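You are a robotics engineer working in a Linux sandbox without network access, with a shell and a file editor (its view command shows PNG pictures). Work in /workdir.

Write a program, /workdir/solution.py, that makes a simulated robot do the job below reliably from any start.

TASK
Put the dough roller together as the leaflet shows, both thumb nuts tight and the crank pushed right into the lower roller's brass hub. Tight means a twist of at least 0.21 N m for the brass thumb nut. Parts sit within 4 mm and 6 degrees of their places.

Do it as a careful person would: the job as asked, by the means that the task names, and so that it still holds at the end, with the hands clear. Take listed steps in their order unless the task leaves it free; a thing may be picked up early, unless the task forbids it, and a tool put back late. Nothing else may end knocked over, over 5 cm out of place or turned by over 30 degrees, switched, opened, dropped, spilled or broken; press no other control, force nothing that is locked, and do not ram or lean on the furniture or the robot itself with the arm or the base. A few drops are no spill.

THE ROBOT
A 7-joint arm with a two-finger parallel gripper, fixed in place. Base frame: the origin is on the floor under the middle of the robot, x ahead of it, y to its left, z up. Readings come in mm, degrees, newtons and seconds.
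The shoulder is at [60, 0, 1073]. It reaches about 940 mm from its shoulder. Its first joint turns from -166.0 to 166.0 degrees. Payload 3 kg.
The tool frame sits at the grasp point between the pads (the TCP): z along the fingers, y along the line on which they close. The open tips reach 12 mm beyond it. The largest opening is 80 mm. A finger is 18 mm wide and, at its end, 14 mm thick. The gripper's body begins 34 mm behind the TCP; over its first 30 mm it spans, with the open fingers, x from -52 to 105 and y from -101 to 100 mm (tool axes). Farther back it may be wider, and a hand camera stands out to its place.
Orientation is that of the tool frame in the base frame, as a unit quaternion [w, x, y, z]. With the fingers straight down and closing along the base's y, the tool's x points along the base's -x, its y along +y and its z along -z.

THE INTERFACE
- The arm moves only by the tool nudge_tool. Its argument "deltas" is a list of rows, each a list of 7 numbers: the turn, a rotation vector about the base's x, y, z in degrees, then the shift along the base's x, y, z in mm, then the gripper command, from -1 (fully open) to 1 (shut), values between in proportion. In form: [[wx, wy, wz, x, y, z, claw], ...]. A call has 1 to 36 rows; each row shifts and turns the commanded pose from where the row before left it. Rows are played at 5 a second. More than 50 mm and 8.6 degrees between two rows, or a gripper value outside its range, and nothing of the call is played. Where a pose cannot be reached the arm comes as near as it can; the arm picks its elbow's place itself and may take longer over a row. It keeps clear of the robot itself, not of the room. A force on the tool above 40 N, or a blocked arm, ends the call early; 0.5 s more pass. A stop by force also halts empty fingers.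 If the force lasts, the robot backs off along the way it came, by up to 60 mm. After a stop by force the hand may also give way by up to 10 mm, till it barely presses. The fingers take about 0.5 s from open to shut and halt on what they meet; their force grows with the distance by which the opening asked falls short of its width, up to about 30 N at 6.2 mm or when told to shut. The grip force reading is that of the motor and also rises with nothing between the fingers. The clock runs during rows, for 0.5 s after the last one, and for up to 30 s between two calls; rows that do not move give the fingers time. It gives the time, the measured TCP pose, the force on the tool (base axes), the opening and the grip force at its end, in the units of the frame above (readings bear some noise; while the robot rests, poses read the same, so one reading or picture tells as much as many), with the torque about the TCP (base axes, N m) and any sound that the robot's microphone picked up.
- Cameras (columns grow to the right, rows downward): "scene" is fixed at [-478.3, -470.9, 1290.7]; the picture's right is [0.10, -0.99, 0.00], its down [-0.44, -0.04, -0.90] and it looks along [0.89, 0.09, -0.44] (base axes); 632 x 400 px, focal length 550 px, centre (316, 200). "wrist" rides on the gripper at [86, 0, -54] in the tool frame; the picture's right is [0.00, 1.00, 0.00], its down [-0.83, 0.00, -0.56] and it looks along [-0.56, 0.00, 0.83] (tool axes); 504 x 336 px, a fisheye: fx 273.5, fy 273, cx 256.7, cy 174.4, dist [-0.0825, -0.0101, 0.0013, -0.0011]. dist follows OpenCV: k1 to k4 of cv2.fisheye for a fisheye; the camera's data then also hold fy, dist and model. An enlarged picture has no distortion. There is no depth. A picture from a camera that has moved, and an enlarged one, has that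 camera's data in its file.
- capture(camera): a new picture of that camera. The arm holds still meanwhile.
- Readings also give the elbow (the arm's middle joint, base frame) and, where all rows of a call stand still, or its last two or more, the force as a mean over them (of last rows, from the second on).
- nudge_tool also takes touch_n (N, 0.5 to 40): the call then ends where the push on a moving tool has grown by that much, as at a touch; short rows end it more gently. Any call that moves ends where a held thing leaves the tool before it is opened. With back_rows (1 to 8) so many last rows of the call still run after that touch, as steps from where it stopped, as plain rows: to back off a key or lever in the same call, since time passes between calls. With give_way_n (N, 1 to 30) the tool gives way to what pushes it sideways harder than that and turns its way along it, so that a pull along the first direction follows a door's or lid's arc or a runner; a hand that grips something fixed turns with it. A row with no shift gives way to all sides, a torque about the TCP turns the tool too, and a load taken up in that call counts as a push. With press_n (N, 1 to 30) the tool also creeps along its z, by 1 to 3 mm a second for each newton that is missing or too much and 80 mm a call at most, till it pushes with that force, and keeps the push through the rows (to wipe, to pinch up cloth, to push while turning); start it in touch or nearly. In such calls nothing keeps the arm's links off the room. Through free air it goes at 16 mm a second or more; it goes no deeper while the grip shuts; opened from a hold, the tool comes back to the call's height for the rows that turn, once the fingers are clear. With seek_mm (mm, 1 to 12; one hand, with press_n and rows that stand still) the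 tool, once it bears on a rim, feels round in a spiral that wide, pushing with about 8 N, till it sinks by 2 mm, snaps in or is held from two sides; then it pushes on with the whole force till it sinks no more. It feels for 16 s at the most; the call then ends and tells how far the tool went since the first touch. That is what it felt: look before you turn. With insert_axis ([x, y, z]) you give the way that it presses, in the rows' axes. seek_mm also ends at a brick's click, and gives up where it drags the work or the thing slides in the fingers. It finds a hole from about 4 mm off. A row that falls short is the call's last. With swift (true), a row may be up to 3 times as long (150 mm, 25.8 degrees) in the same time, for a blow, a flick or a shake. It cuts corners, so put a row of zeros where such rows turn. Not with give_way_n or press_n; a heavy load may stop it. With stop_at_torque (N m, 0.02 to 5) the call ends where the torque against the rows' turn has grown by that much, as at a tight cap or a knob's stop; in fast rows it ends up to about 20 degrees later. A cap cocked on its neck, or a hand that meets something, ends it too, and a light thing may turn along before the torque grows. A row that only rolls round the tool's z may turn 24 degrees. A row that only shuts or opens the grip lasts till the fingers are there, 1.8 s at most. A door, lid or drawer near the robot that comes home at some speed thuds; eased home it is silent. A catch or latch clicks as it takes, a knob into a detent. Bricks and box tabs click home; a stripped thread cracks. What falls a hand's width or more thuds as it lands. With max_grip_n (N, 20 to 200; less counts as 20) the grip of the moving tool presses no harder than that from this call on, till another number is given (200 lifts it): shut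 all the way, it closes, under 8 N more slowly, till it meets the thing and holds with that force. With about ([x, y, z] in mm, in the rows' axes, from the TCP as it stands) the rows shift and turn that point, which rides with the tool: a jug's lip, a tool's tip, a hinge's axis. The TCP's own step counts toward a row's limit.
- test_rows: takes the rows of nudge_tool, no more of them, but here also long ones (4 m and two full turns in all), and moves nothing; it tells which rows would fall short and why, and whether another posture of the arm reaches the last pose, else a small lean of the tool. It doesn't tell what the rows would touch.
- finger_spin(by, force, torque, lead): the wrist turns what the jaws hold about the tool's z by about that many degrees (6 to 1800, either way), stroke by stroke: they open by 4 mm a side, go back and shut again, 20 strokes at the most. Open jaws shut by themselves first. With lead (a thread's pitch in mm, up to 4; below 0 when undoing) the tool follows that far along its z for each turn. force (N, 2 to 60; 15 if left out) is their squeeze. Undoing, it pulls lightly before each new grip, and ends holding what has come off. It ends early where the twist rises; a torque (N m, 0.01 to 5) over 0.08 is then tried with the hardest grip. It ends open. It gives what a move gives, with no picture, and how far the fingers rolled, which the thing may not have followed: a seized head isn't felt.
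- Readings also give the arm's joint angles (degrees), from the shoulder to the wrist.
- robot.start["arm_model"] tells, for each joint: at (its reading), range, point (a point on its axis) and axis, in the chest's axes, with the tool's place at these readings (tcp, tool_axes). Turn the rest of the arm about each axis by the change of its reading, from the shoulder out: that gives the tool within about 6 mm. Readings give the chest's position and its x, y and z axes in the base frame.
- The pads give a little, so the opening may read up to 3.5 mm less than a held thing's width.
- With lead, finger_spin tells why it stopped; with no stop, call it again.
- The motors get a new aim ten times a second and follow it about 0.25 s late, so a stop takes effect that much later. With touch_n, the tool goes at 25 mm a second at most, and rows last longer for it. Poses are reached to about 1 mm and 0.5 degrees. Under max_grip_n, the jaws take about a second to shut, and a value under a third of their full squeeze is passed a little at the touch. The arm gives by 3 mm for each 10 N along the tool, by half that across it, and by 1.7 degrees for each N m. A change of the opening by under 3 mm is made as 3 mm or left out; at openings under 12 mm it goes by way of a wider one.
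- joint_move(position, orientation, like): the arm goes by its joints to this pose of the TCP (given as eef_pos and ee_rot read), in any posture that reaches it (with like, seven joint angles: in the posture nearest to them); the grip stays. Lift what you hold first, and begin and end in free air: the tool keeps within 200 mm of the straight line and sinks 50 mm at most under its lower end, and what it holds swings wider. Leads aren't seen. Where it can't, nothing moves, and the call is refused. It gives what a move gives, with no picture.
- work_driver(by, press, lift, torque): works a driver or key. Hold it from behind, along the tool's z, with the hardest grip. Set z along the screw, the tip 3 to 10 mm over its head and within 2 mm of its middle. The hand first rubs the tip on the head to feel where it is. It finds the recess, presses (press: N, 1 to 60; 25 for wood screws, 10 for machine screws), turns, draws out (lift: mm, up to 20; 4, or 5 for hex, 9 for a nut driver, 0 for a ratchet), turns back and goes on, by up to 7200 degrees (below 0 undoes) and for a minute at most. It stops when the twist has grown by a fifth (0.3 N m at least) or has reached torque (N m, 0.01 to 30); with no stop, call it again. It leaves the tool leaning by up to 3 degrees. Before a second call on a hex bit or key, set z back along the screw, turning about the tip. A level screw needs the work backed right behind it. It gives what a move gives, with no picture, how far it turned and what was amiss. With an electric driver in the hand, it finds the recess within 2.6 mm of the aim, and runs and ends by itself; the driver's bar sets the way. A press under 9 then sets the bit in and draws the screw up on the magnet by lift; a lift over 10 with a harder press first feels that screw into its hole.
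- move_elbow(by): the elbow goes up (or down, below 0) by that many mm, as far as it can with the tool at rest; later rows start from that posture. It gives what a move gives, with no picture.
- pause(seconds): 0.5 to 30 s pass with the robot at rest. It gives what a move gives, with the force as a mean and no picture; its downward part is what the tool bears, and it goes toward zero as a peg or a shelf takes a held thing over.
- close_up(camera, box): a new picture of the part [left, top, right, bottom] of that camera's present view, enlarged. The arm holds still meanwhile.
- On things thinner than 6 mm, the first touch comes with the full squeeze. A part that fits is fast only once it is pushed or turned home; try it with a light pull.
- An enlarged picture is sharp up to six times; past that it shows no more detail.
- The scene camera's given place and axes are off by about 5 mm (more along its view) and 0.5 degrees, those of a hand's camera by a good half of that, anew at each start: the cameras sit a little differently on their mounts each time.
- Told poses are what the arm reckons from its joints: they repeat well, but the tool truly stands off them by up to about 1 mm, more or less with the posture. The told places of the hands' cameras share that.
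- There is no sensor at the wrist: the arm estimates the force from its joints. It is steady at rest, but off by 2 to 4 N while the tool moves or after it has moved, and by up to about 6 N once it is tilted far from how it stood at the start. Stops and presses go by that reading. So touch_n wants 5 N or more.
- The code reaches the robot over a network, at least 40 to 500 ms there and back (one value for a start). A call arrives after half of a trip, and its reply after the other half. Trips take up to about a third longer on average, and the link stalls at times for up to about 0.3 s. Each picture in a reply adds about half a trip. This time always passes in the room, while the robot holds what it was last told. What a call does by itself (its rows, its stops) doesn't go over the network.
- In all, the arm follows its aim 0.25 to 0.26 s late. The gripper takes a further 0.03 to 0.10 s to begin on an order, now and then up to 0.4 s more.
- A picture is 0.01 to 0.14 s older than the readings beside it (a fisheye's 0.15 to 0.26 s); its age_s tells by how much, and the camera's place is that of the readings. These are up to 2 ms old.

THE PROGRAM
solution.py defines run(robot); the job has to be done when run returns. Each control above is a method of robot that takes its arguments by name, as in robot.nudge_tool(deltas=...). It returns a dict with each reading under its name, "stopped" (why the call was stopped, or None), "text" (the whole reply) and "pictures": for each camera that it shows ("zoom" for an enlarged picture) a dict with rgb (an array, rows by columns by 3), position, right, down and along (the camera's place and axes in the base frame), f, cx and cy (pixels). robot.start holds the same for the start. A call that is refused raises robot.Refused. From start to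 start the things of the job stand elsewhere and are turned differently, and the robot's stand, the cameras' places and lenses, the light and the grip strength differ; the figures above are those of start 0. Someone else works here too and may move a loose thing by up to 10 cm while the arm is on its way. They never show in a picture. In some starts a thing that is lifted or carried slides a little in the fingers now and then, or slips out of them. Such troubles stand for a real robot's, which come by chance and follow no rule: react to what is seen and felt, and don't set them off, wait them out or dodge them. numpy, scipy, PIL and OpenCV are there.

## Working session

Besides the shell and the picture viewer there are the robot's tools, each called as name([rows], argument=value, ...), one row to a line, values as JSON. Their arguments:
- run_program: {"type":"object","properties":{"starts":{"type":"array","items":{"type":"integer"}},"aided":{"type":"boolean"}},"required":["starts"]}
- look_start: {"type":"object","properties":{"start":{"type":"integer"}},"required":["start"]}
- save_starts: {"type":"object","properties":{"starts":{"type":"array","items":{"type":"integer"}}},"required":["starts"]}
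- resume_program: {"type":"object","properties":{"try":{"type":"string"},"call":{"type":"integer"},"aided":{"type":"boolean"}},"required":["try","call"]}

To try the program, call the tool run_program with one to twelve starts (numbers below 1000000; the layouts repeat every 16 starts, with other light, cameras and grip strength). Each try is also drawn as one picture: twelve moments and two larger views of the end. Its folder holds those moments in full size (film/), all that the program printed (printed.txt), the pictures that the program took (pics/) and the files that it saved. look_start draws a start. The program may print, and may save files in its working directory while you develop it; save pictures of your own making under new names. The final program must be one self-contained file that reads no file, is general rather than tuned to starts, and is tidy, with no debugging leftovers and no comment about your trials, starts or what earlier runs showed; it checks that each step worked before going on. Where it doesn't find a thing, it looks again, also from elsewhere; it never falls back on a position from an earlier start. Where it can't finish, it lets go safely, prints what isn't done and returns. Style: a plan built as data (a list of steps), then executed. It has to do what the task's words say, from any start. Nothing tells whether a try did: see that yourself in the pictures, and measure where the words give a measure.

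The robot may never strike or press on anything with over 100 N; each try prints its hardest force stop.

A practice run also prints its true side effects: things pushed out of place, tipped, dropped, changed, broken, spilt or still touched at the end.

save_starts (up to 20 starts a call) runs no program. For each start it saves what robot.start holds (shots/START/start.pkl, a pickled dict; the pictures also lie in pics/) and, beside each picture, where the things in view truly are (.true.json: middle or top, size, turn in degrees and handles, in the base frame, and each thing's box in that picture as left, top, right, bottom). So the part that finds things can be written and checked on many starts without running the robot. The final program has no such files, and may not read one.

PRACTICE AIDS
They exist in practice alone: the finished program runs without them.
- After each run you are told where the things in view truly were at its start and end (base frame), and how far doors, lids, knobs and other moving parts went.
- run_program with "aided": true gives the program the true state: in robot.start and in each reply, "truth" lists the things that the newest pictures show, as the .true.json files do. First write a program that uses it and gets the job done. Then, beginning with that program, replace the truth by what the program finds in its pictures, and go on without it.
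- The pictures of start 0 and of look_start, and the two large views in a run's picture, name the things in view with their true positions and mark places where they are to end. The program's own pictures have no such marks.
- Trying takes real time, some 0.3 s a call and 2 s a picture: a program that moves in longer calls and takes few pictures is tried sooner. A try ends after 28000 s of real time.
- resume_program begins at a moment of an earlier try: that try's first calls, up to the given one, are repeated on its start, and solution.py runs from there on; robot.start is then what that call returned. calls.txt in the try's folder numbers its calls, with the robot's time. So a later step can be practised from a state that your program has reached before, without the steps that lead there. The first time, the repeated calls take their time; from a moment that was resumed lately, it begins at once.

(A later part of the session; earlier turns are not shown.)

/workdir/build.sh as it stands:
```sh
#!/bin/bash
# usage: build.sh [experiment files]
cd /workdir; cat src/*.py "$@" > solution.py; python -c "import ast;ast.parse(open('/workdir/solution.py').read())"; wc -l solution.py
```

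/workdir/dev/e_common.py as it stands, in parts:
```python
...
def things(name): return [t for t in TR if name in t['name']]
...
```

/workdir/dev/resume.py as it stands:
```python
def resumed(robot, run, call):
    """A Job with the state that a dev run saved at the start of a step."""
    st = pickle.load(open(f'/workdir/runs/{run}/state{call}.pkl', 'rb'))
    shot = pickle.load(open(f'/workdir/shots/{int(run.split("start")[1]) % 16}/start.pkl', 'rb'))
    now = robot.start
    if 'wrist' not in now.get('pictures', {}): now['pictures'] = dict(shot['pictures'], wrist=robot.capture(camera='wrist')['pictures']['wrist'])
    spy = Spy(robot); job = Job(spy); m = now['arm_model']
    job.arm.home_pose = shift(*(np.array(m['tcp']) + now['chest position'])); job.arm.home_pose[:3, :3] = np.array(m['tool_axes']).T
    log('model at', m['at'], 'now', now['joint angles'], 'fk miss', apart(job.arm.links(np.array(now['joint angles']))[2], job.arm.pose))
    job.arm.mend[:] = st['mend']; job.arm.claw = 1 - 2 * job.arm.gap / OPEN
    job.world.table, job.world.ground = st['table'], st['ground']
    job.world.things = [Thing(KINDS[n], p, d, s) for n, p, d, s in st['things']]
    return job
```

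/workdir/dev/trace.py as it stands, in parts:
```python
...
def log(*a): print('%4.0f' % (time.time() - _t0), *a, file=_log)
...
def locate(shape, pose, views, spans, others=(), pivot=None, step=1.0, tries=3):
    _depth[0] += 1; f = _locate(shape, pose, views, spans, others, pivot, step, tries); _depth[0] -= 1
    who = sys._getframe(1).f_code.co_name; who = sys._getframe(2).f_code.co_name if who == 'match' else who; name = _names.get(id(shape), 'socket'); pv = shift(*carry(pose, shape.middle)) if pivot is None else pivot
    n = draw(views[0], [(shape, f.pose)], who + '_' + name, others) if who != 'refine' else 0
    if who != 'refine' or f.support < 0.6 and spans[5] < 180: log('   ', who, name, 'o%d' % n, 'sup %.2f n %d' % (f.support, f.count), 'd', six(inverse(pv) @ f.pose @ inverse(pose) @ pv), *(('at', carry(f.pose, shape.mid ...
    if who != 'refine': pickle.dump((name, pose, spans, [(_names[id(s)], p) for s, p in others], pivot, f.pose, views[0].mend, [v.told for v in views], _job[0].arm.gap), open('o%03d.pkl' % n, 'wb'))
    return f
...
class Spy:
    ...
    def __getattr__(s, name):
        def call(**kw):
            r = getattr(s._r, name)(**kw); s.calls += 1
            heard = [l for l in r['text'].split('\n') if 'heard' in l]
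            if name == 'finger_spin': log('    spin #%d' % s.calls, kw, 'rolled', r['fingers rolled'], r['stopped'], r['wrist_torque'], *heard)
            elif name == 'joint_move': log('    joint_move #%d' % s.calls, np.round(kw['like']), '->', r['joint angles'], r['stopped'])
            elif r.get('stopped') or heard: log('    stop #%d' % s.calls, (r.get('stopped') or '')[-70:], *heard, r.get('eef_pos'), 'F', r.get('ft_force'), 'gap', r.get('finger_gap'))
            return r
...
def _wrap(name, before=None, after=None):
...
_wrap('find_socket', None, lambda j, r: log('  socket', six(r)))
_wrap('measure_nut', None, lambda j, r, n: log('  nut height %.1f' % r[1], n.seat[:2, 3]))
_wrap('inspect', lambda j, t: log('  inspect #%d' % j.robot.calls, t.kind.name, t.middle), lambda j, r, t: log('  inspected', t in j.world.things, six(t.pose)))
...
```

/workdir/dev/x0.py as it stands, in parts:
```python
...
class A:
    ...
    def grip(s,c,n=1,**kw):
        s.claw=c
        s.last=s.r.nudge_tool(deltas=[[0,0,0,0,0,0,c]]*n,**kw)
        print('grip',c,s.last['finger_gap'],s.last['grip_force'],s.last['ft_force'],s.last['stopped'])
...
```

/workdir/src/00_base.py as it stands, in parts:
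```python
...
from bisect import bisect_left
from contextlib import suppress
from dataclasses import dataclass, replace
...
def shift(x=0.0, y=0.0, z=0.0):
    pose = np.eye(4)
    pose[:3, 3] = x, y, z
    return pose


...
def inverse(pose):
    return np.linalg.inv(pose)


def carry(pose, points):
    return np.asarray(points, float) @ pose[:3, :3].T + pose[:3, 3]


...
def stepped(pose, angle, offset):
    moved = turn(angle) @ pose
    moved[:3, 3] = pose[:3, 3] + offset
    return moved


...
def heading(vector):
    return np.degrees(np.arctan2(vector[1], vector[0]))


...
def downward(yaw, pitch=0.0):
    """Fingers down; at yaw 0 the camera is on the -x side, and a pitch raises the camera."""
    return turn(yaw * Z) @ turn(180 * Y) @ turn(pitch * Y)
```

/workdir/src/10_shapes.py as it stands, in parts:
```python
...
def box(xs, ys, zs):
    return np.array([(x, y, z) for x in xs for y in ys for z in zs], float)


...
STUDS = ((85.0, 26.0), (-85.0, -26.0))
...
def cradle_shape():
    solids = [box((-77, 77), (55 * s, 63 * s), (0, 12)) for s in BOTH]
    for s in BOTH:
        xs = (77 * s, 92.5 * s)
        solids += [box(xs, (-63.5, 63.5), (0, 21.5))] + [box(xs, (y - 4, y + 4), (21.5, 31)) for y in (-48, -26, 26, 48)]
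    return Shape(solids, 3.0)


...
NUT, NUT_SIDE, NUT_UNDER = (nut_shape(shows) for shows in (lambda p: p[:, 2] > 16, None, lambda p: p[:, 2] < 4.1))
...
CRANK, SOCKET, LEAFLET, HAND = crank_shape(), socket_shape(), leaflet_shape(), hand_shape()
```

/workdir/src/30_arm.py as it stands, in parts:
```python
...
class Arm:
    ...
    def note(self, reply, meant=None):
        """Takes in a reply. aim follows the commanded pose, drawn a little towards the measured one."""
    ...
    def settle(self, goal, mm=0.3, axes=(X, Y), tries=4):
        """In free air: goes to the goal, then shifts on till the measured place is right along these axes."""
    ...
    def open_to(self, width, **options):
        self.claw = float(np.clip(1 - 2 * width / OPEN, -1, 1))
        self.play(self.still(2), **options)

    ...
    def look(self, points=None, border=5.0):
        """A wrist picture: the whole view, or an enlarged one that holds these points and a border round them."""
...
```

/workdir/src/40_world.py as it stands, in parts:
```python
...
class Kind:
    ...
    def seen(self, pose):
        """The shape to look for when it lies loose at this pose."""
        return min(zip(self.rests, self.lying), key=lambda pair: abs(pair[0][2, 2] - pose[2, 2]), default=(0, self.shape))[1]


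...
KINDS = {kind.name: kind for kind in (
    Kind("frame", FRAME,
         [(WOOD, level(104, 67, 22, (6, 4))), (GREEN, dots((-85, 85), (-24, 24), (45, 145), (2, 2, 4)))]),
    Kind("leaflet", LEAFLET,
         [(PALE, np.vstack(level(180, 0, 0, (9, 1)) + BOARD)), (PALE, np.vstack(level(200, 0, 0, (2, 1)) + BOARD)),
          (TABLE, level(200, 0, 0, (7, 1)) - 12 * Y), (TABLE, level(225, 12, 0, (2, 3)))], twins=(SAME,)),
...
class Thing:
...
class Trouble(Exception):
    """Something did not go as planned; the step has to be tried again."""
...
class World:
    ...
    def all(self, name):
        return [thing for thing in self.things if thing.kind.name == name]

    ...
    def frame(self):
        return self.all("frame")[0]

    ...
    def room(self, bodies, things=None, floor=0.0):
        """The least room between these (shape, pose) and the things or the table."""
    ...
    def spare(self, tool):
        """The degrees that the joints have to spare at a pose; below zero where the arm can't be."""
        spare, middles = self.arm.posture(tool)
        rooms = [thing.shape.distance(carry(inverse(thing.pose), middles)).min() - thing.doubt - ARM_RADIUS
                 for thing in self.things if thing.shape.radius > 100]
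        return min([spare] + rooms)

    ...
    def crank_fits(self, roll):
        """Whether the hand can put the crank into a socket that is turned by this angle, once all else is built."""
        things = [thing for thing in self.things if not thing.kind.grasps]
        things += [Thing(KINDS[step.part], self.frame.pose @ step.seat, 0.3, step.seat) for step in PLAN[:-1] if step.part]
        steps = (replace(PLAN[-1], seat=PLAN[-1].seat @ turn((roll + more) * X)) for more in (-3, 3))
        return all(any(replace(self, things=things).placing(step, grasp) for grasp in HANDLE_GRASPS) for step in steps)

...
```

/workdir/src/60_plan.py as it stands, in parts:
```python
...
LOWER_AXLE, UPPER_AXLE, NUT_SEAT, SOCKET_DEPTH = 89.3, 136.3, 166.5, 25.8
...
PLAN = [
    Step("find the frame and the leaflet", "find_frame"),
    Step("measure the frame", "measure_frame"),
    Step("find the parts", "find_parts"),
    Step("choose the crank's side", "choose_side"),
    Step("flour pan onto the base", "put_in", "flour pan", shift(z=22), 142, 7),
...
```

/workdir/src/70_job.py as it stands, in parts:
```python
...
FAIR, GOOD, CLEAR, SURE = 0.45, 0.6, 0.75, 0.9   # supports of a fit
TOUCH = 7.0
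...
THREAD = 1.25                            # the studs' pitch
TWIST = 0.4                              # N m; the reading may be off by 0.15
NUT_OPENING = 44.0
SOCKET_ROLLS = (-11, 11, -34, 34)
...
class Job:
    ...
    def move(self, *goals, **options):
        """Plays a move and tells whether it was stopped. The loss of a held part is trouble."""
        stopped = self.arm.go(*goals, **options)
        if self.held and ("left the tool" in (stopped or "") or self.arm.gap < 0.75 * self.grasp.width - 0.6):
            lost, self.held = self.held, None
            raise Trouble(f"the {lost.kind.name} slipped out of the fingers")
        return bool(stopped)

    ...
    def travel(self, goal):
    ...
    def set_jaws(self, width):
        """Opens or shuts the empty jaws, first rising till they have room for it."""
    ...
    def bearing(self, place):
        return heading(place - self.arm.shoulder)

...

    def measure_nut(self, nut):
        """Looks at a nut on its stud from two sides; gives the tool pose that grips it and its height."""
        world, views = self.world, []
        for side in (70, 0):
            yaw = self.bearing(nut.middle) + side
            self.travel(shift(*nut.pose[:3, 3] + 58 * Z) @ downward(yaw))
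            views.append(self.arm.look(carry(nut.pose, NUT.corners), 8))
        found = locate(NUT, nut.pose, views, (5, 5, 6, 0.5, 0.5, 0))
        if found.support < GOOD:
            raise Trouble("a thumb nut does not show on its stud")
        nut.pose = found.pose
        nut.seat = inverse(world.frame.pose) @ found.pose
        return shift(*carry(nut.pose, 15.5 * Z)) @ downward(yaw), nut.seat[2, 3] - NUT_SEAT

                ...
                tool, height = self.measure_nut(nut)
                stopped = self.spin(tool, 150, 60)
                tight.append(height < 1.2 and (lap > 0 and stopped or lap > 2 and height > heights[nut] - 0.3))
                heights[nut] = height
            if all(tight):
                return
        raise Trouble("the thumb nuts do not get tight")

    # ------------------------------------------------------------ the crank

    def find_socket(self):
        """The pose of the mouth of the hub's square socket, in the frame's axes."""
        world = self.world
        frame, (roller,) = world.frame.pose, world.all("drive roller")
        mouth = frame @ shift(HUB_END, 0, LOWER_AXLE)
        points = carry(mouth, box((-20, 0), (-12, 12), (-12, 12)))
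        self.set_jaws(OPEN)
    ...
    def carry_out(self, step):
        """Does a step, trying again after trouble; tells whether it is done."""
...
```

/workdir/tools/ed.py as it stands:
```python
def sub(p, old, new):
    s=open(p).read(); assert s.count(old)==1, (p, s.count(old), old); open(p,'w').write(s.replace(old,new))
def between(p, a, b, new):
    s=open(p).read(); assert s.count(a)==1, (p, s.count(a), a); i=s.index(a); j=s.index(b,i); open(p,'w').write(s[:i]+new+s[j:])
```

```bash
cd /workdir && cp -r src src_bak3 && for d in runs/031_* runs/030_*; do echo -n "$d: "; grep -E "took True" $d/log.txt | awk '{print $NF}' | sort -n | uniq | tr '\n' ' '; echo; done; cat dev/t_plan.py; cat dev/short2.py; cat dev/drop.py; cat tools/ed.py
```

```text
runs/031_start100: 2.8 13.6 15.0 24.1 24.5 24.8 28.7 29.0 44.4 
runs/031_start103: 2.8 13.9 14.8 24.3 24.9 28.7 29.1 44.4 
runs/031_start104: 2.5 13.9 14.9 23.9 24.2 24.8 28.2 29.1 44.3 44.6 
runs/031_start107: 2.7 13.9 14.7 23.3 24.4 25.0 28.3 29.0 44.3 
runs/031_start108: 2.7 13.9 15.0 24.2 24.4 25.1 29.1 29.5 44.4 44.5 
runs/031_start110: 2.5 13.9 14.9 23.2 24.2 24.8 29.1 44.3 
runs/031_start111: 2.8 13.9 15.0 24.0 24.3 24.9 28.3 29.1 44.4 44.5 
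runs/031_start113: 2.9 13.9 15.1 24.5 25.0 29.5 44.4 44.6 
runs/031_start96: 2.7 13.9 14.8 24.1 24.5 24.8 28.6 29.0 44.5 
runs/031_start99: 2.9 13.9 15.0 23.2 24.1 24.4 25.1 29.2 29.5 44.4 44.5 
runs/030_start81: 2.5 13.9 14.7 23.9 24.1 24.8 28.3 29.2 29.4 44.3 
runs/030_start82: 
runs/030_start85: 2.7 13.7 14.8 23.2 23.9 24.3 24.7 28.1 31.5 44.5 
runs/030_start86: 2.6 13.8 14.7 22.7 24.0 24.3 25.0 28.2 28.8 29.4 31.4 44.2 44.5 
runs/030_start89: 2.8 13.8 23.2 24.4 24.6 24.8 27.8 28.4 30.8 31.2 31.4 44.2 44.4 
runs/030_start90: 2.4 24.8 44.2 46.0 
runs/030_start93: 2.5 13.8 14.7 23.9 24.2 24.4 24.6 24.8 28.3 28.8 31.3 44.4 
runs/030_start95: 2.7 13.8 14.9 24.3 24.8 28.6 28.9 30.8 31.1 44.3 44.6 46.2 
from off import *
def carry_to(w,th,g,op,goal):
    arm=w.arm; tool=th.pose@g.pose; arm.gap=op
    try:
        r1=w.route(w.above(tool),None); arm.aim=shift(z=30)@tool; arm.gap=g.width; w.things.remove(th)
        r2=w.route(goal,(th.shape,inverse(g.pose))); arm.aim=shift(z=30)@goal
        info='z1 %.0f z2 %.0f'%(max(p[2,3] for p in r1),max(p[2,3] for p in r2))
    except TypeError as e: info='TROUBLE '+str((r1 is None,r2 is None)); arm.aim=arm.home_pose
    if th not in w.things: w.things.append(th)
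    return info
for s in map(int,sys.argv[1:]):
    w=world(s); arm=w.arm; t0=time.time(); print('start',s)
    if s in (11,): w.frame.pose=w.frame.pose@turn(180*Z)
    for step in PLAN:
        if not step.part: continue
        t=time.time()
        for _ in range(3):
            c=w.choose(step)
            if c: break
            a=w.choose_aside(step)
            if not a: break
            th,g,op=a; P=w.spot(th,g); print('   aside',th.kind.name,'for',step.text,'cost',g.cost,w.taking(th,g),carry_to(w,th,g,op,w.above(P@g.pose)),'t %.1f'%(time.time()-t)); th.pose=P
        if not c: print('   NONE',step.text); continue
        th,g,op=c; pl=w.placing(step,g); tk=w.taking(th,g); t1=time.time(); tool=th.pose@g.pose
        info=carry_to(w,th,g,op,w.frame.pose@shift(*(step.hover*np.array(step.way)))@pl[1]@g.pose)
        if pl[0]+tk[0]>(21 if 'lower' in step.text else 5) or 'TROU' in info or time.time()-t>4 or len(sys.argv)==2:
            print('   %-28s take %.1f open %.0f lean'%(step.text,tk[0],op),attitude(tool)[1],'place %.1f short %.1f'%(pl[0],pl[2]),info,'t %.1f %.1f'%(t1-t,time.time()-t1))
        th.seat=pl[1]; th.pose=w.frame.pose@pl[1]; th.doubt=.3
PLAN[:] = [s for s in PLAN if s.action not in ('tighten', 'run_down')]

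# ======== forced drops (development only) ========
import os, random
_rng = random.Random(int(os.getcwd().split('start')[-1]) if 'start' in os.getcwd() else 0)
_drop = dict(left=4, count=None, truth={})
_play, _take0 = Arm.play, Job.take
def _take(self, thing, grasp, opening):
    _drop['count'] = _rng.choice([_rng.randint(2, 6), _rng.randint(6, 26)]) if _drop['left'] and _rng.random() < 0.27 else None
    return _take0(self, thing, grasp, opening)
Job.take = _take
def _play2(self, rows, **options):
    job = _job[0]
    if job.held and _drop['count'] is not None and not options:
        if _drop['count'] < len(rows):
            k = _drop['count']; _drop['count'] = None; _drop['left'] -= 1
            rows = [list(r) for r in rows[:k + 6]] + self.still(max(0, k + 7 - len(rows)))
            for r in rows[k:k + 2]: r[6] = float(1 - 2 * (job.grasp.width + 14) / OPEN)
            at = self.aim[:3, 3] + np.sum([r[3:6] for r in rows[:k + 1]], axis=0)
            log('  FORCED DROP', job.held.kind.name, 'row', k, 'at', at, 'in frame', carry(inverse(job.world.frame.pose), at))
            _drop['kind'] = job.held.kind.name
            _play(self, rows); _play(self, self.still(3)); return self.reply['stopped']
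        _drop['count'] -= len(rows)
    return _play(self, rows, **options)
Arm.play = _play2
_look0 = Arm.look
def _look(self, *a, **k):
    return _look0(self, *a, **k)
_get0 = Spy.__getattr__
def _get(s, name):
    call = _get0(s, name)
    def call2(**kw):
        r = call(**kw)
        for t in r.get('truth') or []: _drop['truth'][t['name'], tuple(np.round(t['centre'], -0))] = t
        return r
    return call2
Spy.__getattr__ = _get
def _after(job, r, *a):
    for (name, _), t in _drop['truth'].items():
        if _drop.get('kind', '?') in name: log('  TRUTH', name, t['centre'], t.get('size'), t.get('yaw'))
    pickle.dump(dict(mend=job.arm.mend, table=job.world.table, ground=job.world.ground, claw=job.arm.claw, step='', things=[(t.kind.name, t.pose, t.doubt, t.seat) for t in job.world.things]), open('state%d.pkl' % job.robot.calls, 'wb'))
    log('  surveyed #%d' % job.robot.calls)
_wrap('look_again', lambda j, *a: _drop['truth'].clear(), _after)
def sub(p, old, new):
    s=open(p).read(); assert s.count(old)==1, (p, s.count(old), old); open(p,'w').write(s.replace(old,new))
def between(p, a, b, new):
    s=open(p).read(); assert s.count(a)==1, (p, s.count(a), a); i=s.index(a); j=s.index(b,i); open(p,'w').write(s[:i]+new+s[j:])
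```

```bash
cd /workdir && cat > /tmp/edit1.py <<'EOF'
from ed import *
p = 'src/70_job.py'
between(p, '    def measure_nut(self, nut):', '    # ------------------------------------------------------------ the crank', '''    def measure_nut(self, nut, sides):
        """Looks at a nut on its stud from these sides; gives the tool pose that grips it and its height."""
        world, views = self.world, []
        for side in sides:
            yaw = self.bearing(nut.middle) + side
            self.travel(shift(*nut.pose[:3, 3] + 58 * Z) @ downward(yaw))
            views.append(self.arm.look(carry(nut.pose, NUT.corners), 8))
        found = locate(NUT, nut.pose, views, (5, 5, 6, 0.5, 0.5, 0))
        if found.support < GOOD:
            raise Trouble("a thumb nut does not show on its stud")
        nut.pose = found.pose
        nut.seat = inverse(world.frame.pose) @ found.pose
        return shift(*carry(nut.pose, 15.5 * Z)) @ downward(yaw), nut.seat[2, 3] - NUT_SEAT

    @contextmanager
    def at_nut(self, tool):
        """Lowers the open jaws round a nut, and takes them off it afterwards."""
        arm = self.arm
        arm.settle(shift(z=14) @ tool)
        self.move(shift(z=-14) @ arm.aim, touch_n=TOUCH, mm=5)
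        try:
            yield
        finally:
            arm.open_to(NUT_OPENING)
            self.move(shift(z=25) @ arm.aim, mm=15)

    def run_down(self, step):
        """Runs both nuts down to just over the plate: one nut tightened alone would tip it."""
        self.set_jaws(NUT_OPENING)
        for nut in self.world.all("thumb nut"):
            for _ in range(10):
                tool, height = self.measure_nut(nut, (70, 0))
                if height < 1.8:
                    break
                with self.at_nut(tool):
                    degrees = min(360 * (height - 1.2) / THREAD, 900)
                    self.arm.note(self.robot.finger_spin(by=float(degrees), force=15, torque=0.4, lead=THREAD))
            else:
                raise Trouble("a thumb nut does not run down its stud")

    def wring(self, nut):
        """One stroke with the hardest grip; gives the twist that the nut withstands, or 0 if it follows.

        The wrist's torque reading is too coarse for this. But the nut has flats, and the jaws ride over
        its corners, which shows in their gap, only against a twist that grows with their grip.
        """
        arm, gaps = self.arm, []
        tool, height = self.measure_nut(nut, (10, 90))
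        with self.at_nut(tool):
            arm.open_to(0)
            while len(gaps) < 24 and not self.move(stepped(arm.aim, -5 * Z, 0)):
                gaps.append(arm.gap)
                wide = np.array(gaps) > (min(gaps) + max(gaps)) / 2
                if np.ptp(gaps) > 0.65 and (wide[1:] > wide[:-1]).sum() > 1 and height < 2.5:
                    return CORNER_LEVER * arm.reply["grip_force"]
        return 0.0

    def tighten(self, step):
        """Turns the nuts by turns till both withstand the twist that is asked for."""
        self.set_jaws(NUT_OPENING)
        for _ in range(12):
            twists = [self.wring(nut) for nut in self.world.all("thumb nut")]
            if min(twists) > TIGHT:
                return
        raise Trouble("the thumb nuts do not get tight")

''')
sub(p, "TWIST = 0.4                              # N m; the reading may be off by 0.15\n",
 "TIGHT = 0.21                             # N m\nCORNER_LEVER = 0.015                     # N m for each N of grip, to slide the jaws over a nut's corners\n")
sub('src/00_base.py', 'from contextlib import suppress', 'from contextlib import contextmanager, suppress')
sub('src/10_shapes.py', """        solids += [box(xs, (-63.5, 63.5), (0, 21.5))] + [box(xs, (y - 4, y + 4), (21.5, 31)) for y in (-48, -26, 26, 48)]
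""", """        solids.append(box(xs, (-63.5, 63.5), (0, 21.5)))
        solids += [box(xs, (y - 4, y + 4), (21.5, 31)) for y in (-48, -26, 26, 48)]
""")
sub('src/40_world.py', """        return min(zip(self.rests, self.lying), key=lambda pair: abs(pair[0][2, 2] - pose[2, 2]), default=(0, self.shape))[1]
""", """        pairs = zip(self.rests, self.lying)
        return min(pairs, key=lambda pair: abs(pair[0][2, 2] - pose[2, 2]))[1] if self.lying else self.shape
""")
sub('src/40_world.py', """        things += [Thing(KINDS[step.part], self.frame.pose @ step.seat, 0.3, step.seat) for step in PLAN[:-1] if step.part]
""", """        things += [Thing(KINDS[step.part], self.frame.pose @ step.seat, 0.3, step.seat)
                   for step in PLAN[:-1] if step.part]
""")
sub('dev/trace.py', "_wrap('measure_nut', None, lambda j, r, n: log('  nut height %.1f' % r[1], n.seat[:2, 3]))", """_wrap('measure_nut', None, lambda j, r, n, *a: log('  nut height %.1f' % r[1], n.seat[:2, 3]))
_wrap('wring', lambda j, n: j.robot.__dict__.update(gaps=[]), lambda j, r, n: log('  wrung #%d' % j.robot.calls, '%.2f' % r, *[g for g in j.robot.gaps if g < 35]))""")
sub('dev/trace.py', "            heard = [", "            s.__dict__.setdefault('gaps', []).append(r.get('finger_gap', 99))\n            heard = [")
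EOF
PYTHONPATH=tools python /tmp/edit1.py && ./build.sh && cat dev/off.py && cat > dev/t_sweep.py <<'EOF'
from off import *
for s in range(16):
    w=world(s); arm=w.arm; out=[]
    w.things=[t for t in w.things if not t.kind.grasps]
    for step in PLAN[:-1]:
        if step.part and 'nut' not in step.part: w.things.append(Thing(KINDS[step.part], w.frame.pose@step.seat,.3,step.seat))
    for st in STUDS:
        p=carry(w.frame.pose,(*st,NUT_SEAT+15.5)); b=heading(p-arm.shoulder)
        tools=[shift(*p)@downward(b+y) for y in range(-35,96,10)]
        out.append('room %.0f spare %.0f'%(min(w.room([(HAND,t)]) for t in tools),min(w.spare(t) for t in tools)))
    print(s,*out)
EOF
cd dev && python t_sweep.py
```

```text
1856 solution.py
import sys; sys.path.insert(0,'/workdir')
import json, glob, pickle, time
from solution import *
np.set_printoptions(precision=1, suppress=True, linewidth=200)
NAMES={'dough roller frame':'frame','steel flour pan':'flour pan','cream bearing block':'bearing block','black pressure pad':'pressure pad','green bridge plate':'bridge plate','crank with a red handle':'crank','brass thumb nut':'thumb nut','wooden roller cradle':'cradle'}
OFF={'drive roller':shift(-12.5,0,27.7),'plain roller':shift(0,0,27.7),'crank':shift(-42,-27,8),'leaflet':shift(0,-96.5,0)}
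def true_things(T):
    out=[]
    for t in T:
        n=NAMES.get(t['name'],t['name'])
        if n in KINDS: out.append(Thing(KINDS[n], shift(*t['centre'][:2],740)@turn(t['yaw']*Z)@OFF.get(n,SAME), {'frame':.3,'leaflet':3}.get(n,3)))
    return out
def truth(s):
    T=json.load(open(glob.glob(f'/workdir/runs/00[89]_start{s}')[0]+'/truth.json'))
    for f in glob.glob(f'/workdir/shots/{s}/pics/*.true.json'):
        d=json.load(open(f)); d=d if isinstance(d,list) else d.get('things',[])
        for t in d:
            if not any(u['name']==t['name'] and np.linalg.norm(np.subtract(u['centre'],t['centre']))<5 for u in T): T.append(t)
    return T
class Fake:
    def __init__(s,n): s.start=pickle.load(open(f'/workdir/shots/{n}/start.pkl','rb'))
def world(s):
    return World(Arm(Fake(s)),740,true_things(truth(s)))
_w=world
def world(s):
    w=_w(s)
    if not w.all('leaflet'):
        x,y,yaw={6:(624.8,620.4,-43.2),10:(563.9,724.7,-45.8),14:(482.1,670.2,-46)}[s]
        w.things.append(Thing(KINDS['leaflet'],shift(x,y,740)@turn(yaw*Z),3))
    w.ground=carry(w.all('leaflet')[0].pose,box((-520,520),(-420,150),(0,)))[:,:2]; return w
0 room 27 spare 45 room 27 spare 41
1 room 27 spare 42 room 27 spare 33
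2 room 27 spare 50 room 27 spare 49
3 room 27 spare 42 room 27 spare 40
4 room 27 spare 46 room 27 spare 49
5 room 27 spare 35 room 27 spare 30
6 room 27 spare 51 room 27 spare 38
7 room 27 spare 33 room 30 spare 30
8 room 27 spare 42 room 27 spare 45
9 room 30 spare 44 room 30 spare 45
10 room 30 spare 35 room 27 spare 50
11 room 27 spare 39 room 27 spare 41
12 room 27 spare 53 room 27 spare 53
13 room 27 spare 45 room 27 spare 14
14 room 27 spare 29 room 27 spare 46
15 room 30 spare 14 room 30 spare 40
```

```bash
cd /workdir && cat > dev/twist2.py <<'EOF'


def run(robot):
    import glob, os
    start = int(os.getcwd().split('start')[-1].split('_')[0])
    folder = f'031_start{start}'
    call = max(int(p.split('state')[-1][:-4]) for p in glob.glob(f'/workdir/runs/{folder}/state*.pkl'))
    job = resumed(robot, folder, call)
    arm = job.arm
    def angle(nut):
        ts = [t for t in robot.capture(camera='wrist')['truth'] if 'nut' in t['name']]
        return min(ts, key=lambda t: np.linalg.norm(np.array(t['centre']) - nut.middle))['yaw']
    job.set_jaws(NUT_OPENING)
    for nut in job.world.all('thumb nut')[::-1]:
        tool, height = job.measure_nut(nut, (70, 0))
        with job.at_nut(tool):
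            a0 = angle(nut); arm.note(robot.finger_spin(by=-400, force=60, torque=3, lead=-1.25)); print('undone', a0, angle(nut))
    _w = Job.wring
    def wring(self, nut):
        r = _w(self, nut); print('wring', nut.seat[:3, 3].round(1), '%.2f' % r, angle(nut)); return r
    Job.wring = wring
    for step in PLAN[-4:-2]: print(step.text, job.carry_out(step), arm.reply['time_s'])
EOF
./build.sh dev/trace.py dev/resume.py dev/twist2.py
```

```text
1968 solution.py
```

resume_program(try="031_start100", call=493, aided=true)

```text
start 100: the program ran to its end; ended at 1541 s after 234 calls; force stops 0; side effects: none; picture: runs/039_start100/film.png
truly, at the start (base frame, mm): dough roller frame middle [396.0, 528.0, 831.0], turned -57.0 degrees; steel flour pan middle [754.0, 415.0, 750.0], turned 177.0 degrees; cream bearing block middle [243.0, 398.0, 763.0], turned -90.0 degrees; cream bearing block middle [137.0, 482.0, 763.0], turned -148.0 degrees; cream bearing block middle [12.0, 618.0, 763.0], turned -21.0 degrees; cream bearing block middle [81.0, 636.0, 763.0], turned -105.0 degrees; black pressure pad middle [209.0, 507.0, 748.0], turned 82.0 degrees; black pressure pad middle [7.0, 706.0, 748.0], turned -152.0 degrees; drive roller middle [222.0, 728.0, 768.0], turned -53.0 degrees; plain roller middle [273.0, 783.0, 768.0], turned -53.0 degrees; green bridge plate middle [548.0, 287.0, 752.0], turned -27.0 degrees; crank with a red handle middle [403.0, 257.0, 748.0], turned 137.0 degrees; brass thumb nut middle [506.0, 164.0, 748.0], turned -52.0 degrees; brass thumb nut middle [651.0, 134.0, 748.0], turned -23.0 degrees
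truly, at the end (base frame, mm): dough roller frame middle [397.0, 528.0, 831.0], turned -56.0 degrees; steel flour pan middle [396.0, 528.0, 773.0], turned 124.0 degrees; cream bearing block middle [349.0, 597.0, 861.0], turned -56.0 degrees; cream bearing block middle [444.0, 457.0, 814.0], turned -56.0 degrees; cream bearing block middle [443.0, 457.0, 861.0], turned -56.0 degrees; cream bearing block middle [349.0, 598.0, 814.0], turned 124.0 degrees; black pressure pad middle [349.0, 599.0, 893.0], turned 124.0 degrees; drive roller middle [404.0, 518.0, 830.0], turned -56.0 degrees; plain roller middle [396.0, 528.0, 877.0], turned -56.0 degrees; green bridge plate middle [397.0, 529.0, 913.0], turned 124.0 degrees; crank with a red handle middle [403.0, 257.0, 748.0], turned 137.0 degrees; brass thumb nut middle [328.0, 584.0, 915.0], turned -14.0 degrees; brass thumb nut middle [466.0, 472.0, 915.0], turned -94.0 degrees; wooden roller cradle middle [243.0, 760.0, 755.0], turned -53.0 degrees; leaflet middle [567.0, 731.0, 873.0], turned -44.0 degrees
undone 85.0 105.0
undone -97.0 -95.0
run both thumb nuts down True 1365.5
wring [ 85.6  27.6 166.7] 0.49 -95.0
wring [-83.6 -26.2 167.8] 0.00 114.0
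wring [ 85.5  27.6 166.7] 0.50 -95.0
wring [-83.5 -26.  167.3] 0.00 17.0
wring [ 85.6  27.5 166.7] 0.49 -95.0
wring [-83.8 -26.2 167. ] 0.50 -14.0
tighten both thumb nuts True 1541.0
```

resume_program(try="031_start108", call=564, aided=true)

```text
start 108: the program ran to its end; ended at 1814 s after 313 calls; force stops 0; side effects: none; picture: runs/040_start108/film.png
truly, at the start (base frame, mm): dough roller frame middle [447.0, 563.0, 831.0], turned -52.0 degrees; steel flour pan middle [700.0, 383.0, 750.0], turned -167.0 degrees; cream bearing block middle [190.0, 638.0, 763.0], turned -154.0 degrees; cream bearing block middle [89.0, 608.0, 763.0], turned -177.0 degrees; cream bearing block middle [230.0, 468.0, 763.0], turned 7.0 degrees; cream bearing block middle [392.0, 418.0, 763.0], turned 104.0 degrees; black pressure pad middle [170.0, 500.0, 748.0], turned 113.0 degrees; black pressure pad middle [209.0, 578.0, 748.0], turned -167.0 degrees; drive roller middle [185.0, 742.0, 768.0], turned -42.0 degrees; plain roller middle [226.0, 805.0, 768.0], turned -42.0 degrees; green bridge plate middle [562.0, 294.0, 752.0], turned -45.0 degrees; crank with a red handle middle [283.0, 378.0, 748.0], turned -88.0 degrees; brass thumb nut middle [401.0, 309.0, 748.0], turned -29.0 degrees; brass thumb nut middle [592.0, 132.0, 748.0], turned -13.0 degrees
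truly, at the end (base frame, mm): dough roller frame middle [445.0, 562.0, 831.0], turned -52.0 degrees; steel flour pan middle [445.0, 561.0, 773.0], turned -52.0 degrees; cream bearing block middle [392.0, 629.0, 861.0], turned -52.0 degrees; cream bearing block middle [393.0, 629.0, 814.0], turned 128.0 degrees; cream bearing block middle [498.0, 495.0, 861.0], turned -52.0 degrees; cream bearing block middle [498.0, 495.0, 814.0], turned -52.0 degrees; black pressure pad middle [392.0, 629.0, 892.0], turned 128.0 degrees; drive roller middle [452.0, 553.0, 830.0], turned -52.0 degrees; plain roller middle [446.0, 561.0, 877.0], turned -52.0 degrees; green bridge plate middle [444.0, 562.0, 913.0], turned 128.0 degrees; crank with a red handle middle [283.0, 378.0, 748.0], turned -88.0 degrees; brass thumb nut middle [372.0, 613.0, 915.0], turned -159.0 degrees; brass thumb nut middle [518.0, 512.0, 915.0], turned -163.0 degrees; wooden roller cradle middle [201.0, 777.0, 755.0], turned -42.0 degrees; leaflet middle [541.0, 852.0, 873.0], turned -51.0 degrees
undone -134.0 -113.0
undone 171.0 -163.0
run both thumb nuts down True 1536.5
wring [ 85.2  25.8 168. ] 0.00 77.0
wring [-85.  -25.6 167.3] 0.00 127.0
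wring [ 84.8  25.9 167.2] 0.00 -43.0
wring [-85.1 -26.  166.7] 0.00 7.0
wring [ 84.9  25.9 167. ] 0.00 -162.0
wring [-85.2 -25.9 166.4] 0.00 -111.0
wring [ 84.8  25.7 166.7] 0.30 -163.0
wring [-85.4 -26.4 166. ] 0.29 -159.0
tighten both thumb nuts True 1813.4
```

```bash
cd /workdir && for d in 016 017 018 019; do echo "== $d"; grep -v "^stop" runs/${d}_start1/log.txt | cut -c1-250 | tail -24; done; for d in runs/031_*; do grep -A30 "crank into" $d/log.txt | grep -E "socket|inserted|stop #" | grep -v "fit socket" | cut -c1-200; grep -E "side yaw" $d/log.txt; done; ls *.png dev/*.png 2>/dev/null | head -40
```

```text
== 016
spin 1800 0.08 90.0 2 the grip shut on nothing [0.05, -0.1, 0.05] real 22 ['heard: thud']
height [-0.01  0.04  0.64 -0.03  0.01 -0.  ] 0.15437678
    {'centre': [493.0, 353.0, 919.0], 'yaw': 83.0, 'tilt': 0, 'foot_top_z': [910.0, 927.0]}
    {'centre': [406.0, 378.0, 913.0], 'yaw': -32.0, 'tilt': 0, 'foot_top_z': [901.0, 925.0]}
height [ 0.03 -0.02  2.59  0.02  0.01 -0.  ] 0.15544912
spin 720 0.1 0.0 0 the jaws are shut, and hold nothing [0.05, 0.16, -0.13] real 4 []
    {'centre': [493.0, 353.0, 919.0], 'yaw': 86.0, 'tilt': 0, 'foot_top_z': [910.0, 927.0]}
    {'centre': [406.0, 378.0, 913.0], 'yaw': -32.0, 'tilt': 0, 'foot_top_z': [901.0, 925.0]}
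height [-0.   -0.01  0.76 -0.    0.01 -0.  ] 0.15130553
spin 720 0.3 0.0 0 the jaws are shut, and hold nothing [-0.03, 0.38, 0.06] real 3 []
    {'centre': [493.0, 353.0, 919.0], 'yaw': 86.0, 'tilt': 0, 'foot_top_z': [910.0, 927.0]}
    {'centre': [406.0, 378.0, 913.0], 'yaw': -32.0, 'tilt': 0, 'foot_top_z': [901.0, 925.0]}
height [ 0.03  0.15  2.56 -0.08  0.03 -0.  ] 0.18190643
spin 720 0.3 0.0 0 the jaws are shut, and hold nothing [0.03, 0.01, -0.05] real 2 []
    {'centre': [493.0, 353.0, 919.0], 'yaw': 85.0, 'tilt': 0, 'foot_top_z': [910.0, 927.0]}
    {'centre': [406.0, 378.0, 913.0], 'yaw': -32.0, 'tilt': 0, 'foot_top_z': [901.0, 925.0]}
height [-0.01  0.01  0.56 -0.   -0.   -0.  ] 0.17236742
spin 720 0.3 0.0 0 the jaws are shut, and hold nothing [-0.12, 0.29, -0.05] real 3 []
    {'centre': [493.0, 353.0, 919.0], 'yaw': 85.0, 'tilt': 0, 'foot_top_z': [910.0, 927.0]}
    {'centre': [406.0, 378.0, 913.0], 'yaw': -32.0, 'tilt': 0, 'foot_top_z': [901.0, 925.0]}
height [ 0.02  0.05  2.74 -0.02  0.02 -0.  ] 0.17315646
height [-0.01  0.01  1.02 -0.03 -0.02 -0.  ] 0.14359578
 t 577.0 p [532.5, 305.3, 912.8] F [-1.0, -0.3, 1.5] T [0.15, -0.21, -0.17] gap 80.0 0.0 J [  16   18   15  120    6   48 -123] 
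 t 579.5 p [572.6, 281.9, 918.6] F [-0.8, -0.1, 3.2] T [-0.05, -0.13, -0.07] gap 80.0 0.1 J [   9   26   15  106   15   64 -134] 
== 017
height [-0.05 -0.05  0.31  0.07 -0.06 -0.  ] 0.9678313
spin 720 0.1 362.0 6 the twist at the wrist rose to the torque asked for [0.03, 0.12, -0.11] real 88 []
    {'centre': [489.0, 361.0, 915.0], 'yaw': -38.0, 'tilt': 0, 'foot_top_z': [906.0, 923.0]}
    {'centre': [316.0, 402.0, 916.0], 'yaw': -87.0, 'tilt': 0, 'foot_top_z': [907.0, 924.0]}
    {'centre': [403.0, 382.0, 913.0], 'yaw': -30.0, 'tilt': 1, 'foot_top_z': [900.0, 926.0]}
height [-0.13 -0.47  0.23  0.14 -0.16 -0.  ] 0.9913915
spin 720 0.3 235.0 3 the twist at the wrist rose to the torque asked for [-0.13, 0.06, 0.01] real 52 []
    {'centre': [489.0, 361.0, 915.0], 'yaw': -37.0, 'tilt': 0, 'foot_top_z': [906.0, 923.0]}
    {'centre': [316.0, 402.0, 915.0], 'yaw': 72.0, 'tilt': 0, 'foot_top_z': [907.0, 924.0]}
    {'centre': [403.0, 381.0, 913.0], 'yaw': -30.0, 'tilt': 0, 'foot_top_z': [900.0, 925.0]}
height [-0.12 -0.21 -1.33  0.13 -0.13 -0.  ] 0.959656
spin 720 0.3 12.0 2 the twist at the wrist rose to the torque asked for [0.03, -0.19, -0.06] real 21 []
    {'centre': [489.0, 361.0, 915.0], 'yaw': -44.0, 'tilt': 0, 'foot_top_z': [906.0, 923.0]}
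    {'centre': [316.0, 402.0, 915.0], 'yaw': 72.0, 'tilt': 0, 'foot_top_z': [907.0, 924.0]}
    {'centre': [403.0, 381.0, 913.0], 'yaw': -30.0, 'tilt': 0, 'foot_top_z': [900.0, 925.0]}
height [-0.19 -0.48 -0.36  0.17 -0.21 -0.  ] 0.9495487
spin 720 0.3 12.0 2 the twist at the wrist rose to the torque asked for [0.13, 0.09, 0.1] real 21 []
    {'centre': [489.0, 361.0, 915.0], 'yaw': -44.0, 'tilt': 0, 'foot_top_z': [906.0, 923.0]}
    {'centre': [316.0, 402.0, 915.0], 'yaw': 71.0, 'tilt': 0, 'foot_top_z': [907.0, 924.0]}
    {'centre': [403.0, 381.0, 913.0], 'yaw': -30.0, 'tilt': 0, 'foot_top_z': [900.0, 925.0]}
height [-0.14 -0.11 -1.04  0.09 -0.16 -0.  ] 0.96186113
height [-0.17 -0.43 -0.55  0.15 -0.18 -0.  ] 0.9452861
 t 877.1 p [533.1, 306.1, 912.9] F [1.2, 0.5, 1.7] T [-0.15, 0.15, 0.1] gap 80.0 0.0 J [  15   18   17  120    5   48 -122] 
 t 879.4 p [573.5, 282.2, 918.8] F [0.1, 0.3, 1.4] T [-0.06, -0.06, 0.03] gap 80.0 0.1 J [   8   26   17  106   15   64 -134] 
== 018
 t 376.0 p [536.0, 287.9, 907.9] F [-0.4, 0.0, 1.5] T [-0.07, -0.06, -0.06] gap 79.8 0.1 J [  42   18  -16  121   32   52 -125] 
 t 379.4 p [549.7, 311.7, 908.6] F [-0.1, 0.1, 1.4] T [0.09, -0.09, 0.01] gap 79.8 0.1 J [  40   26  -12  106   19   66 -152] 
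socket [  0.77   0.05  -0.61 -11.04   0.06   0.02] 0.95404357
crank [322.91 194.45 747.94   0.02  -0.01 -66.81] 0.81 487
at crank t 392.9 p [393.3, 167.9, 753.3] F [1.0, 0.3, 1.9] T [0.09, -0.02, -0.05] gap 36.2 0.0 J [ 33  20  -2 157  15   3 -98] 
shut t 394.2 p [393.2, 167.7, 753.3] F [1.1, 0.6, 2.0] T [0.08, -0.02, -0.05] gap 14.8 36.1 J [ 32  20  -2 157  15   3 -98] 
lifted t 397.1 p [393.1, 167.8, 783.1] F [-0.2, -1.4, -1.7] T [0.14, 0.05, -0.23] gap 14.8 35.5 J [ 37  14  -7 159  12   8 -96] 
hand change [-0.89 -0.29  0.27  1.06 -1.65 -0.25] 0.92 249
hand change [ 0.08 -0.06 -0.15  0.07  0.61  0.13] 0.88 248
before [ 3.35  0.08  0.24  0.11 -0.17  0.22] F [0.15 0.72 0.59] T [ 0.01  0.01 -0.1 ]  []
touch [-26.76   0.18   0.06  -0.01  -0.22   0.44] F [6.01 1.08 0.83] T [-0.03  0.14  0.09]  []
step [-27.33  -0.04  -0.46   0.11  -0.2    0.58] F [8.34 1.94 0.47] T [-0.02  0.14  0.19]  []
step [-27.67  -0.19  -0.43   0.02  -0.35   0.68] F [10.39  2.48  0.3 ] T [-0.02  0.08  0.25]  []
step [-27.67  -0.24  -0.29   0.14  -0.34   0.93] F [13.54  3.61  0.19] T [-0.06  0.2   0.33]  []
step [-28.08  -0.13  -0.4    0.17  -0.45   0.92] F [15.2   3.95  0.06] T [-0.04  0.16  0.4 ]  []
step [-28.71  -0.09  -0.09   0.17  -0.45   0.92] F [16.92  3.53 -0.29] T [0.05 0.09 0.42]  []
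step [-29.17   0.08  -0.06   0.31  -0.53   0.92] F [21.12  5.66 -0.21] T [0.07 0.18 0.36]  []
step [-29.6    0.31   0.04   0.34  -0.63   0.8 ] F [23.69  5.97  0.26] T [0.06 0.18 0.41]  []
open [-27.8   -0.38  -0.36   0.21  -0.7    1.23] F [0.7  0.67 1.27] T [-0.13  0.02 -0.09]  []
{'name': 'dough roller frame', 'centre': [403.0, 382.0, 831.0], 'size': [224.0, 150.0, 182.0], 'yaw': -31.0, 'tilt': 0, 'foot_top_z': [740.0, 922.0]}
{'name': 'drive roller', 'centre': [412.0, 376.0, 830.0], 'size': [227.0, 45.0, 45.0], 'yaw': -31.0, 'tilt': 92, 'foot_top_z': [806.0, 853.0]}
{'name': 'crank with a red handle', 'centre': [523.0, 308.0, 802.0], 'size': [85.0, 70.0, 16.0], 'yaw': -32.0, 'tilt': 92, 'foot_top_z': [765.0, 839.0]}
== 019
out [-15.55  -0.37   0.76  -0.46   0.06  -0.12] F [-1.23  0.99 -0.27] T [-0.14 -0.18 -0.08]  []
out [-14.24  -0.4    0.66  -0.46   0.06  -0.12] F [-2.08 -0.3  -0.8 ] T [ 0.02 -0.22  0.01]  []
hard [-27.79  -0.33   0.61  -0.03  -0.23   0.37] F [13.5   6.14 -0.82] T [ 0.16 -0.21  0.23]  []
time_s: 508.1
eef_pos: [560.3, 352.0, 824.1]
ee_rot: [0.116, 0.96, -0.256, -0.02]
ft_force: [14.6, -1.8, -2.1]
wrist_torque: [0.06, -0.22, 0.27]
finger_gap: 15.0
grip_force: 35.9
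joint angles: [43.9, 36.5, -8.0, 102.8, -2.1, 53.0, -111.7]
elbow: [250.9, 167.8, 1279.0]
joints allow a turn about the tool's z of: [260.0, -130.0]
chest position: [0.5, -0.1, 1073.2]
chest axes: [[1.0, 0.0, -0.0004], [0
out [-27.68  -0.35   0.69  -0.16  -0.26   0.33] F [10.5   4.58 -0.97] T [ 0.17 -0.18  0.15]  []
out [-27.65  -0.26   0.59  -0.15  -0.25   0.22] F [ 8.52  4.2  -0.78] T [ 0.13 -0.15  0.07]  []
out [-27.57  -0.31   0.9   -0.32  -0.04   0.13] F [ 6.79  3.56 -0.72] T [ 0.14 -0.12 -0.02]  []
out [-27.62  -0.81   0.98  -0.32  -0.02  -0.12] F [ 2.9   2.22 -0.29] T [ 0.12 -0.06 -0.14]  []
out [-26.18  -0.8    1.    -0.47   0.05  -0.  ] F [ 0.54  0.41 -0.07] T [ 0.15 -0.07 -0.17]  []
out [-25.43  -0.64   0.72  -0.47   0.05  -0.  ] F [-0.04  0.57 -0.63] T [-0.05 -0.09 -0.26]  []
out [-23.27  -0.74   0.6   -0.47   0.05  -0.  ] F [-1.52 -0.8   0.65] T [ 0.01 -0.17 -0.24]  []
out [-22.55  -0.89   0.76  -0.46   0.06  -0.12] F [-2.19 -0.9   1.52] T [ 0.04 -0.25 -0.27]  []
out [-20.1   -0.71   0.69  -0.46   0.06  -0.12] F [-0.78 -0.18  1.02] T [-0.15 -0.11 -0.27]  []
1596   socket [125.    0.4  89.9 -15.8  -0.1  -0. ]
1662     stop #517 ommanded pose now lies on the row's line, as far along as the tool got [525.3, 430.9, 822.0] F [1.9, -1.9, 1.2] gap 15.0
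1662   inserted [ 0.6  0.4  0.1 -0.1 -0.1  0.4] F [1.9, -1.9, 1.2]
 196   side yaw -56.73051461530837
1510   socket [124.4   0.9  89.7 -14.2  -0.1   0.2]
1534     stop #561 ommanded pose now lies on the row's line, as far along as the tool got [486.3, 277.9, 822.8] F [0.8, -2.8, -1.1] gap 14.8
1536     stop #562 ommanded pose now lies on the row's line, as far along as the tool got [485.9, 279.1, 823.0] F [0.7, -2.7, -1.3] gap 15.0
1536   inserted [ 0.2  0.2 -0.4 -0.2 -0.3  0.3] F [0.7, -2.7, -1.3]
 201   side yaw -50.70863822641515
1484   socket [126.7  -1.1  89.3  -8.8  -0.    0.1]
1512     stop #526 ommanded pose now lies on the row's line, as far along as the tool got [284.4, 511.6, 829.1] F [0.6, -1.4, -1.7] gap 14.9
1512   inserted [-0.9  0.1 -0.4  0.1 -0.2  0.5] F [0.6, -1.4, -1.7]
 220   side yaw 135.5591823853729
1496   socket [124.3   0.6  89.3  -8.7   0.1   0.1]
1525     stop #553 ommanded pose now lies on the row's line, as far along as the tool got [397.7, 320.3, 827.4] F [-0.3, -1.0, 0.3] gap 14.7
1529     stop #554 ommanded pose now lies on the row's line, as far along as the tool got [415.4, 334.5, 827.3] F [-1.6, -1.6, -2.1] gap 14.9
1529   inserted [ 0.6 -0.2 -1.3 -0.1 -0.3  0.6] F [-1.6, -1.6, -2.1]
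 212   side yaw -140.2781752444743
1563   socket [124.2   0.2  88.9 -14.9  -0.1   0.1]
1590     stop #592 ommanded pose now lies on the row's line, as far along as the tool got [582.1, 476.6, 823.4] F [-0.1, -0.3, -0.1] gap 15.0
1590   inserted [ 0.7  0.4 -0.1  0.  -0.   0.1] F [-0.1, -0.3, -0.1]
 220   side yaw -51.73909913169908
1474   socket [126.2  -0.8  89.9 -11.7   0.1   0. ]
1517     stop #494 ommanded pose now lies on the row's line, as far along as the tool got [188.7, 368.8, 824.9] F [-2.3, -1.7, -0.5] gap 14.9
1517   inserted [ 0.3  0.6 -0.8  0.5 -0.3  0.4] F [-2.3, -1.7, -0.5]
 197   side yaw -161.19441506436922
1675   socket [125.5  -0.9  89.5  -9.8   0.3  -0. ]
1711     stop #577 ommanded pose now lies on the row's line, as far along as the tool got [353.2, 3.0, 826.3] F [-3.3, -1.0, -0.9] gap 15.0
1716     stop #578 ommanded pose now lies on the row's line, as far along as the tool got [374.6, 10.1, 826.5] F [-2.3, -2.5, -2.6] gap 15.0
1716   inserted [ 0.   0.1 -0.9 -0.3 -0.4  0.2] F [-2.3, -2.5, -2.6]
 213   side yaw -160.77164985489384
1590   socket [125.2   1.   90.4 -12.6  -0.1   0.1]
1615     stop #587 ommanded pose now lies on the row's line, as far along as the tool got [559.8, 350.9, 824.3] F [0.1, -0.1, 0.9] gap 15.1
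1615   inserted [-0.1 -0.5 -0.1  0.1  0.1  0. ] F [0.1, -0.1, 0.9]
 189   side yaw -30.360935006009477
1411   socket [124.5   0.3  89.5  -9.2  -0.1   0.2]
1444     stop #499 ommanded pose now lies on the row's line, as far along as the tool got [429.1, -536.7, 830.7] F [2.4, 0.7, 0.0] gap 14.9
1444   inserted [ 0.  -0.7 -0.9 -0.1 -0.3  0.3] F [2.4, 0.7, 0.0]
 198   side yaw -129.19249925054427
1489   socket [125.8  -0.1  89.5 -11.9  -0.1   0.1]
1517     stop #549 ommanded pose now lies on the row's line, as far along as the tool got [532.7, 372.7, 827.7] F [3.4, -1.3, 1.2] gap 15.0
1517   inserted [-1.3  0.2  0.2  0.2 -0.2  0.2] F [3.4, -1.3, 1.2]
 205   side yaw -42.46886565243252
```

```bash
cd /workdir && cat dev/leaf.py | head -30; find . -maxdepth 2 -name "*leaf*" ; ls runs/002_start2 runs/003_start2 runs/004_start2 runs/002_start2/pics | head -60; ls /tmp/*.png /tmp/*.jpg 2>/dev/null | head -40
```

```text
import sys; sys.path.insert(0,'/workdir')
import solution as S, json, glob, numpy as np, cv2
from solution import *
from PIL import Image
def load(f, mend=None):
    d=json.load(open(f[:-4]+'.json')); d['rgb']=np.array(Image.open(f).convert('RGB')); return View(d, np.eye(4) if mend is None else mend)
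if __name__=='__main__':
    ims=[]
    for s in (1,4,11):
        d=glob.glob(f'runs/00[89]_start{s}')[0]; T=json.load(open(d+'/truth.json')); l=[t for t in T if 'leaf' in t['name']][0]
        P=shift(*l['centre'][:2],740)@turn(l['yaw']*Z)@shift(0,-96.5,0)
        for f in (sorted(glob.glob(d+'/pics/*wrist.png'))[3], d+'/pics/000_scene.png'):
            v=load(f); im=v.rgb.copy()
            for u in v.project(carry(P,LEAFLET.wire)): cv2.circle(im,tuple(u.round().astype(int)),0,(0,0,255),-1)
            ims.append(cv2.resize(im,(600,390)))
    Image.fromarray(np.vstack([np.hstack(ims[0::2]),np.hstack(ims[1::2])])).save('/tmp/a.png')
./dev/leaf.py
runs/002_start2:
pics

runs/002_start2/pics:
000_scene.json
000_scene.png
000_wrist.json
000_wrist.png

runs/003_start2:
calls.txt
film
film.png
pics
printed.txt
solution.py

runs/004_start2:
calls.txt
film
film.png
pics
printed.txt
solution.py
/tmp/a.png
/tmp/b.png
/tmp/m.jpg
/tmp/m.png
/tmp/m2.png
/tmp/m3.png
/tmp/m_scene0.png
/tmp/m_scene1.png
/tmp/m_wrist0.png
/tmp/m_wrist1.png
```

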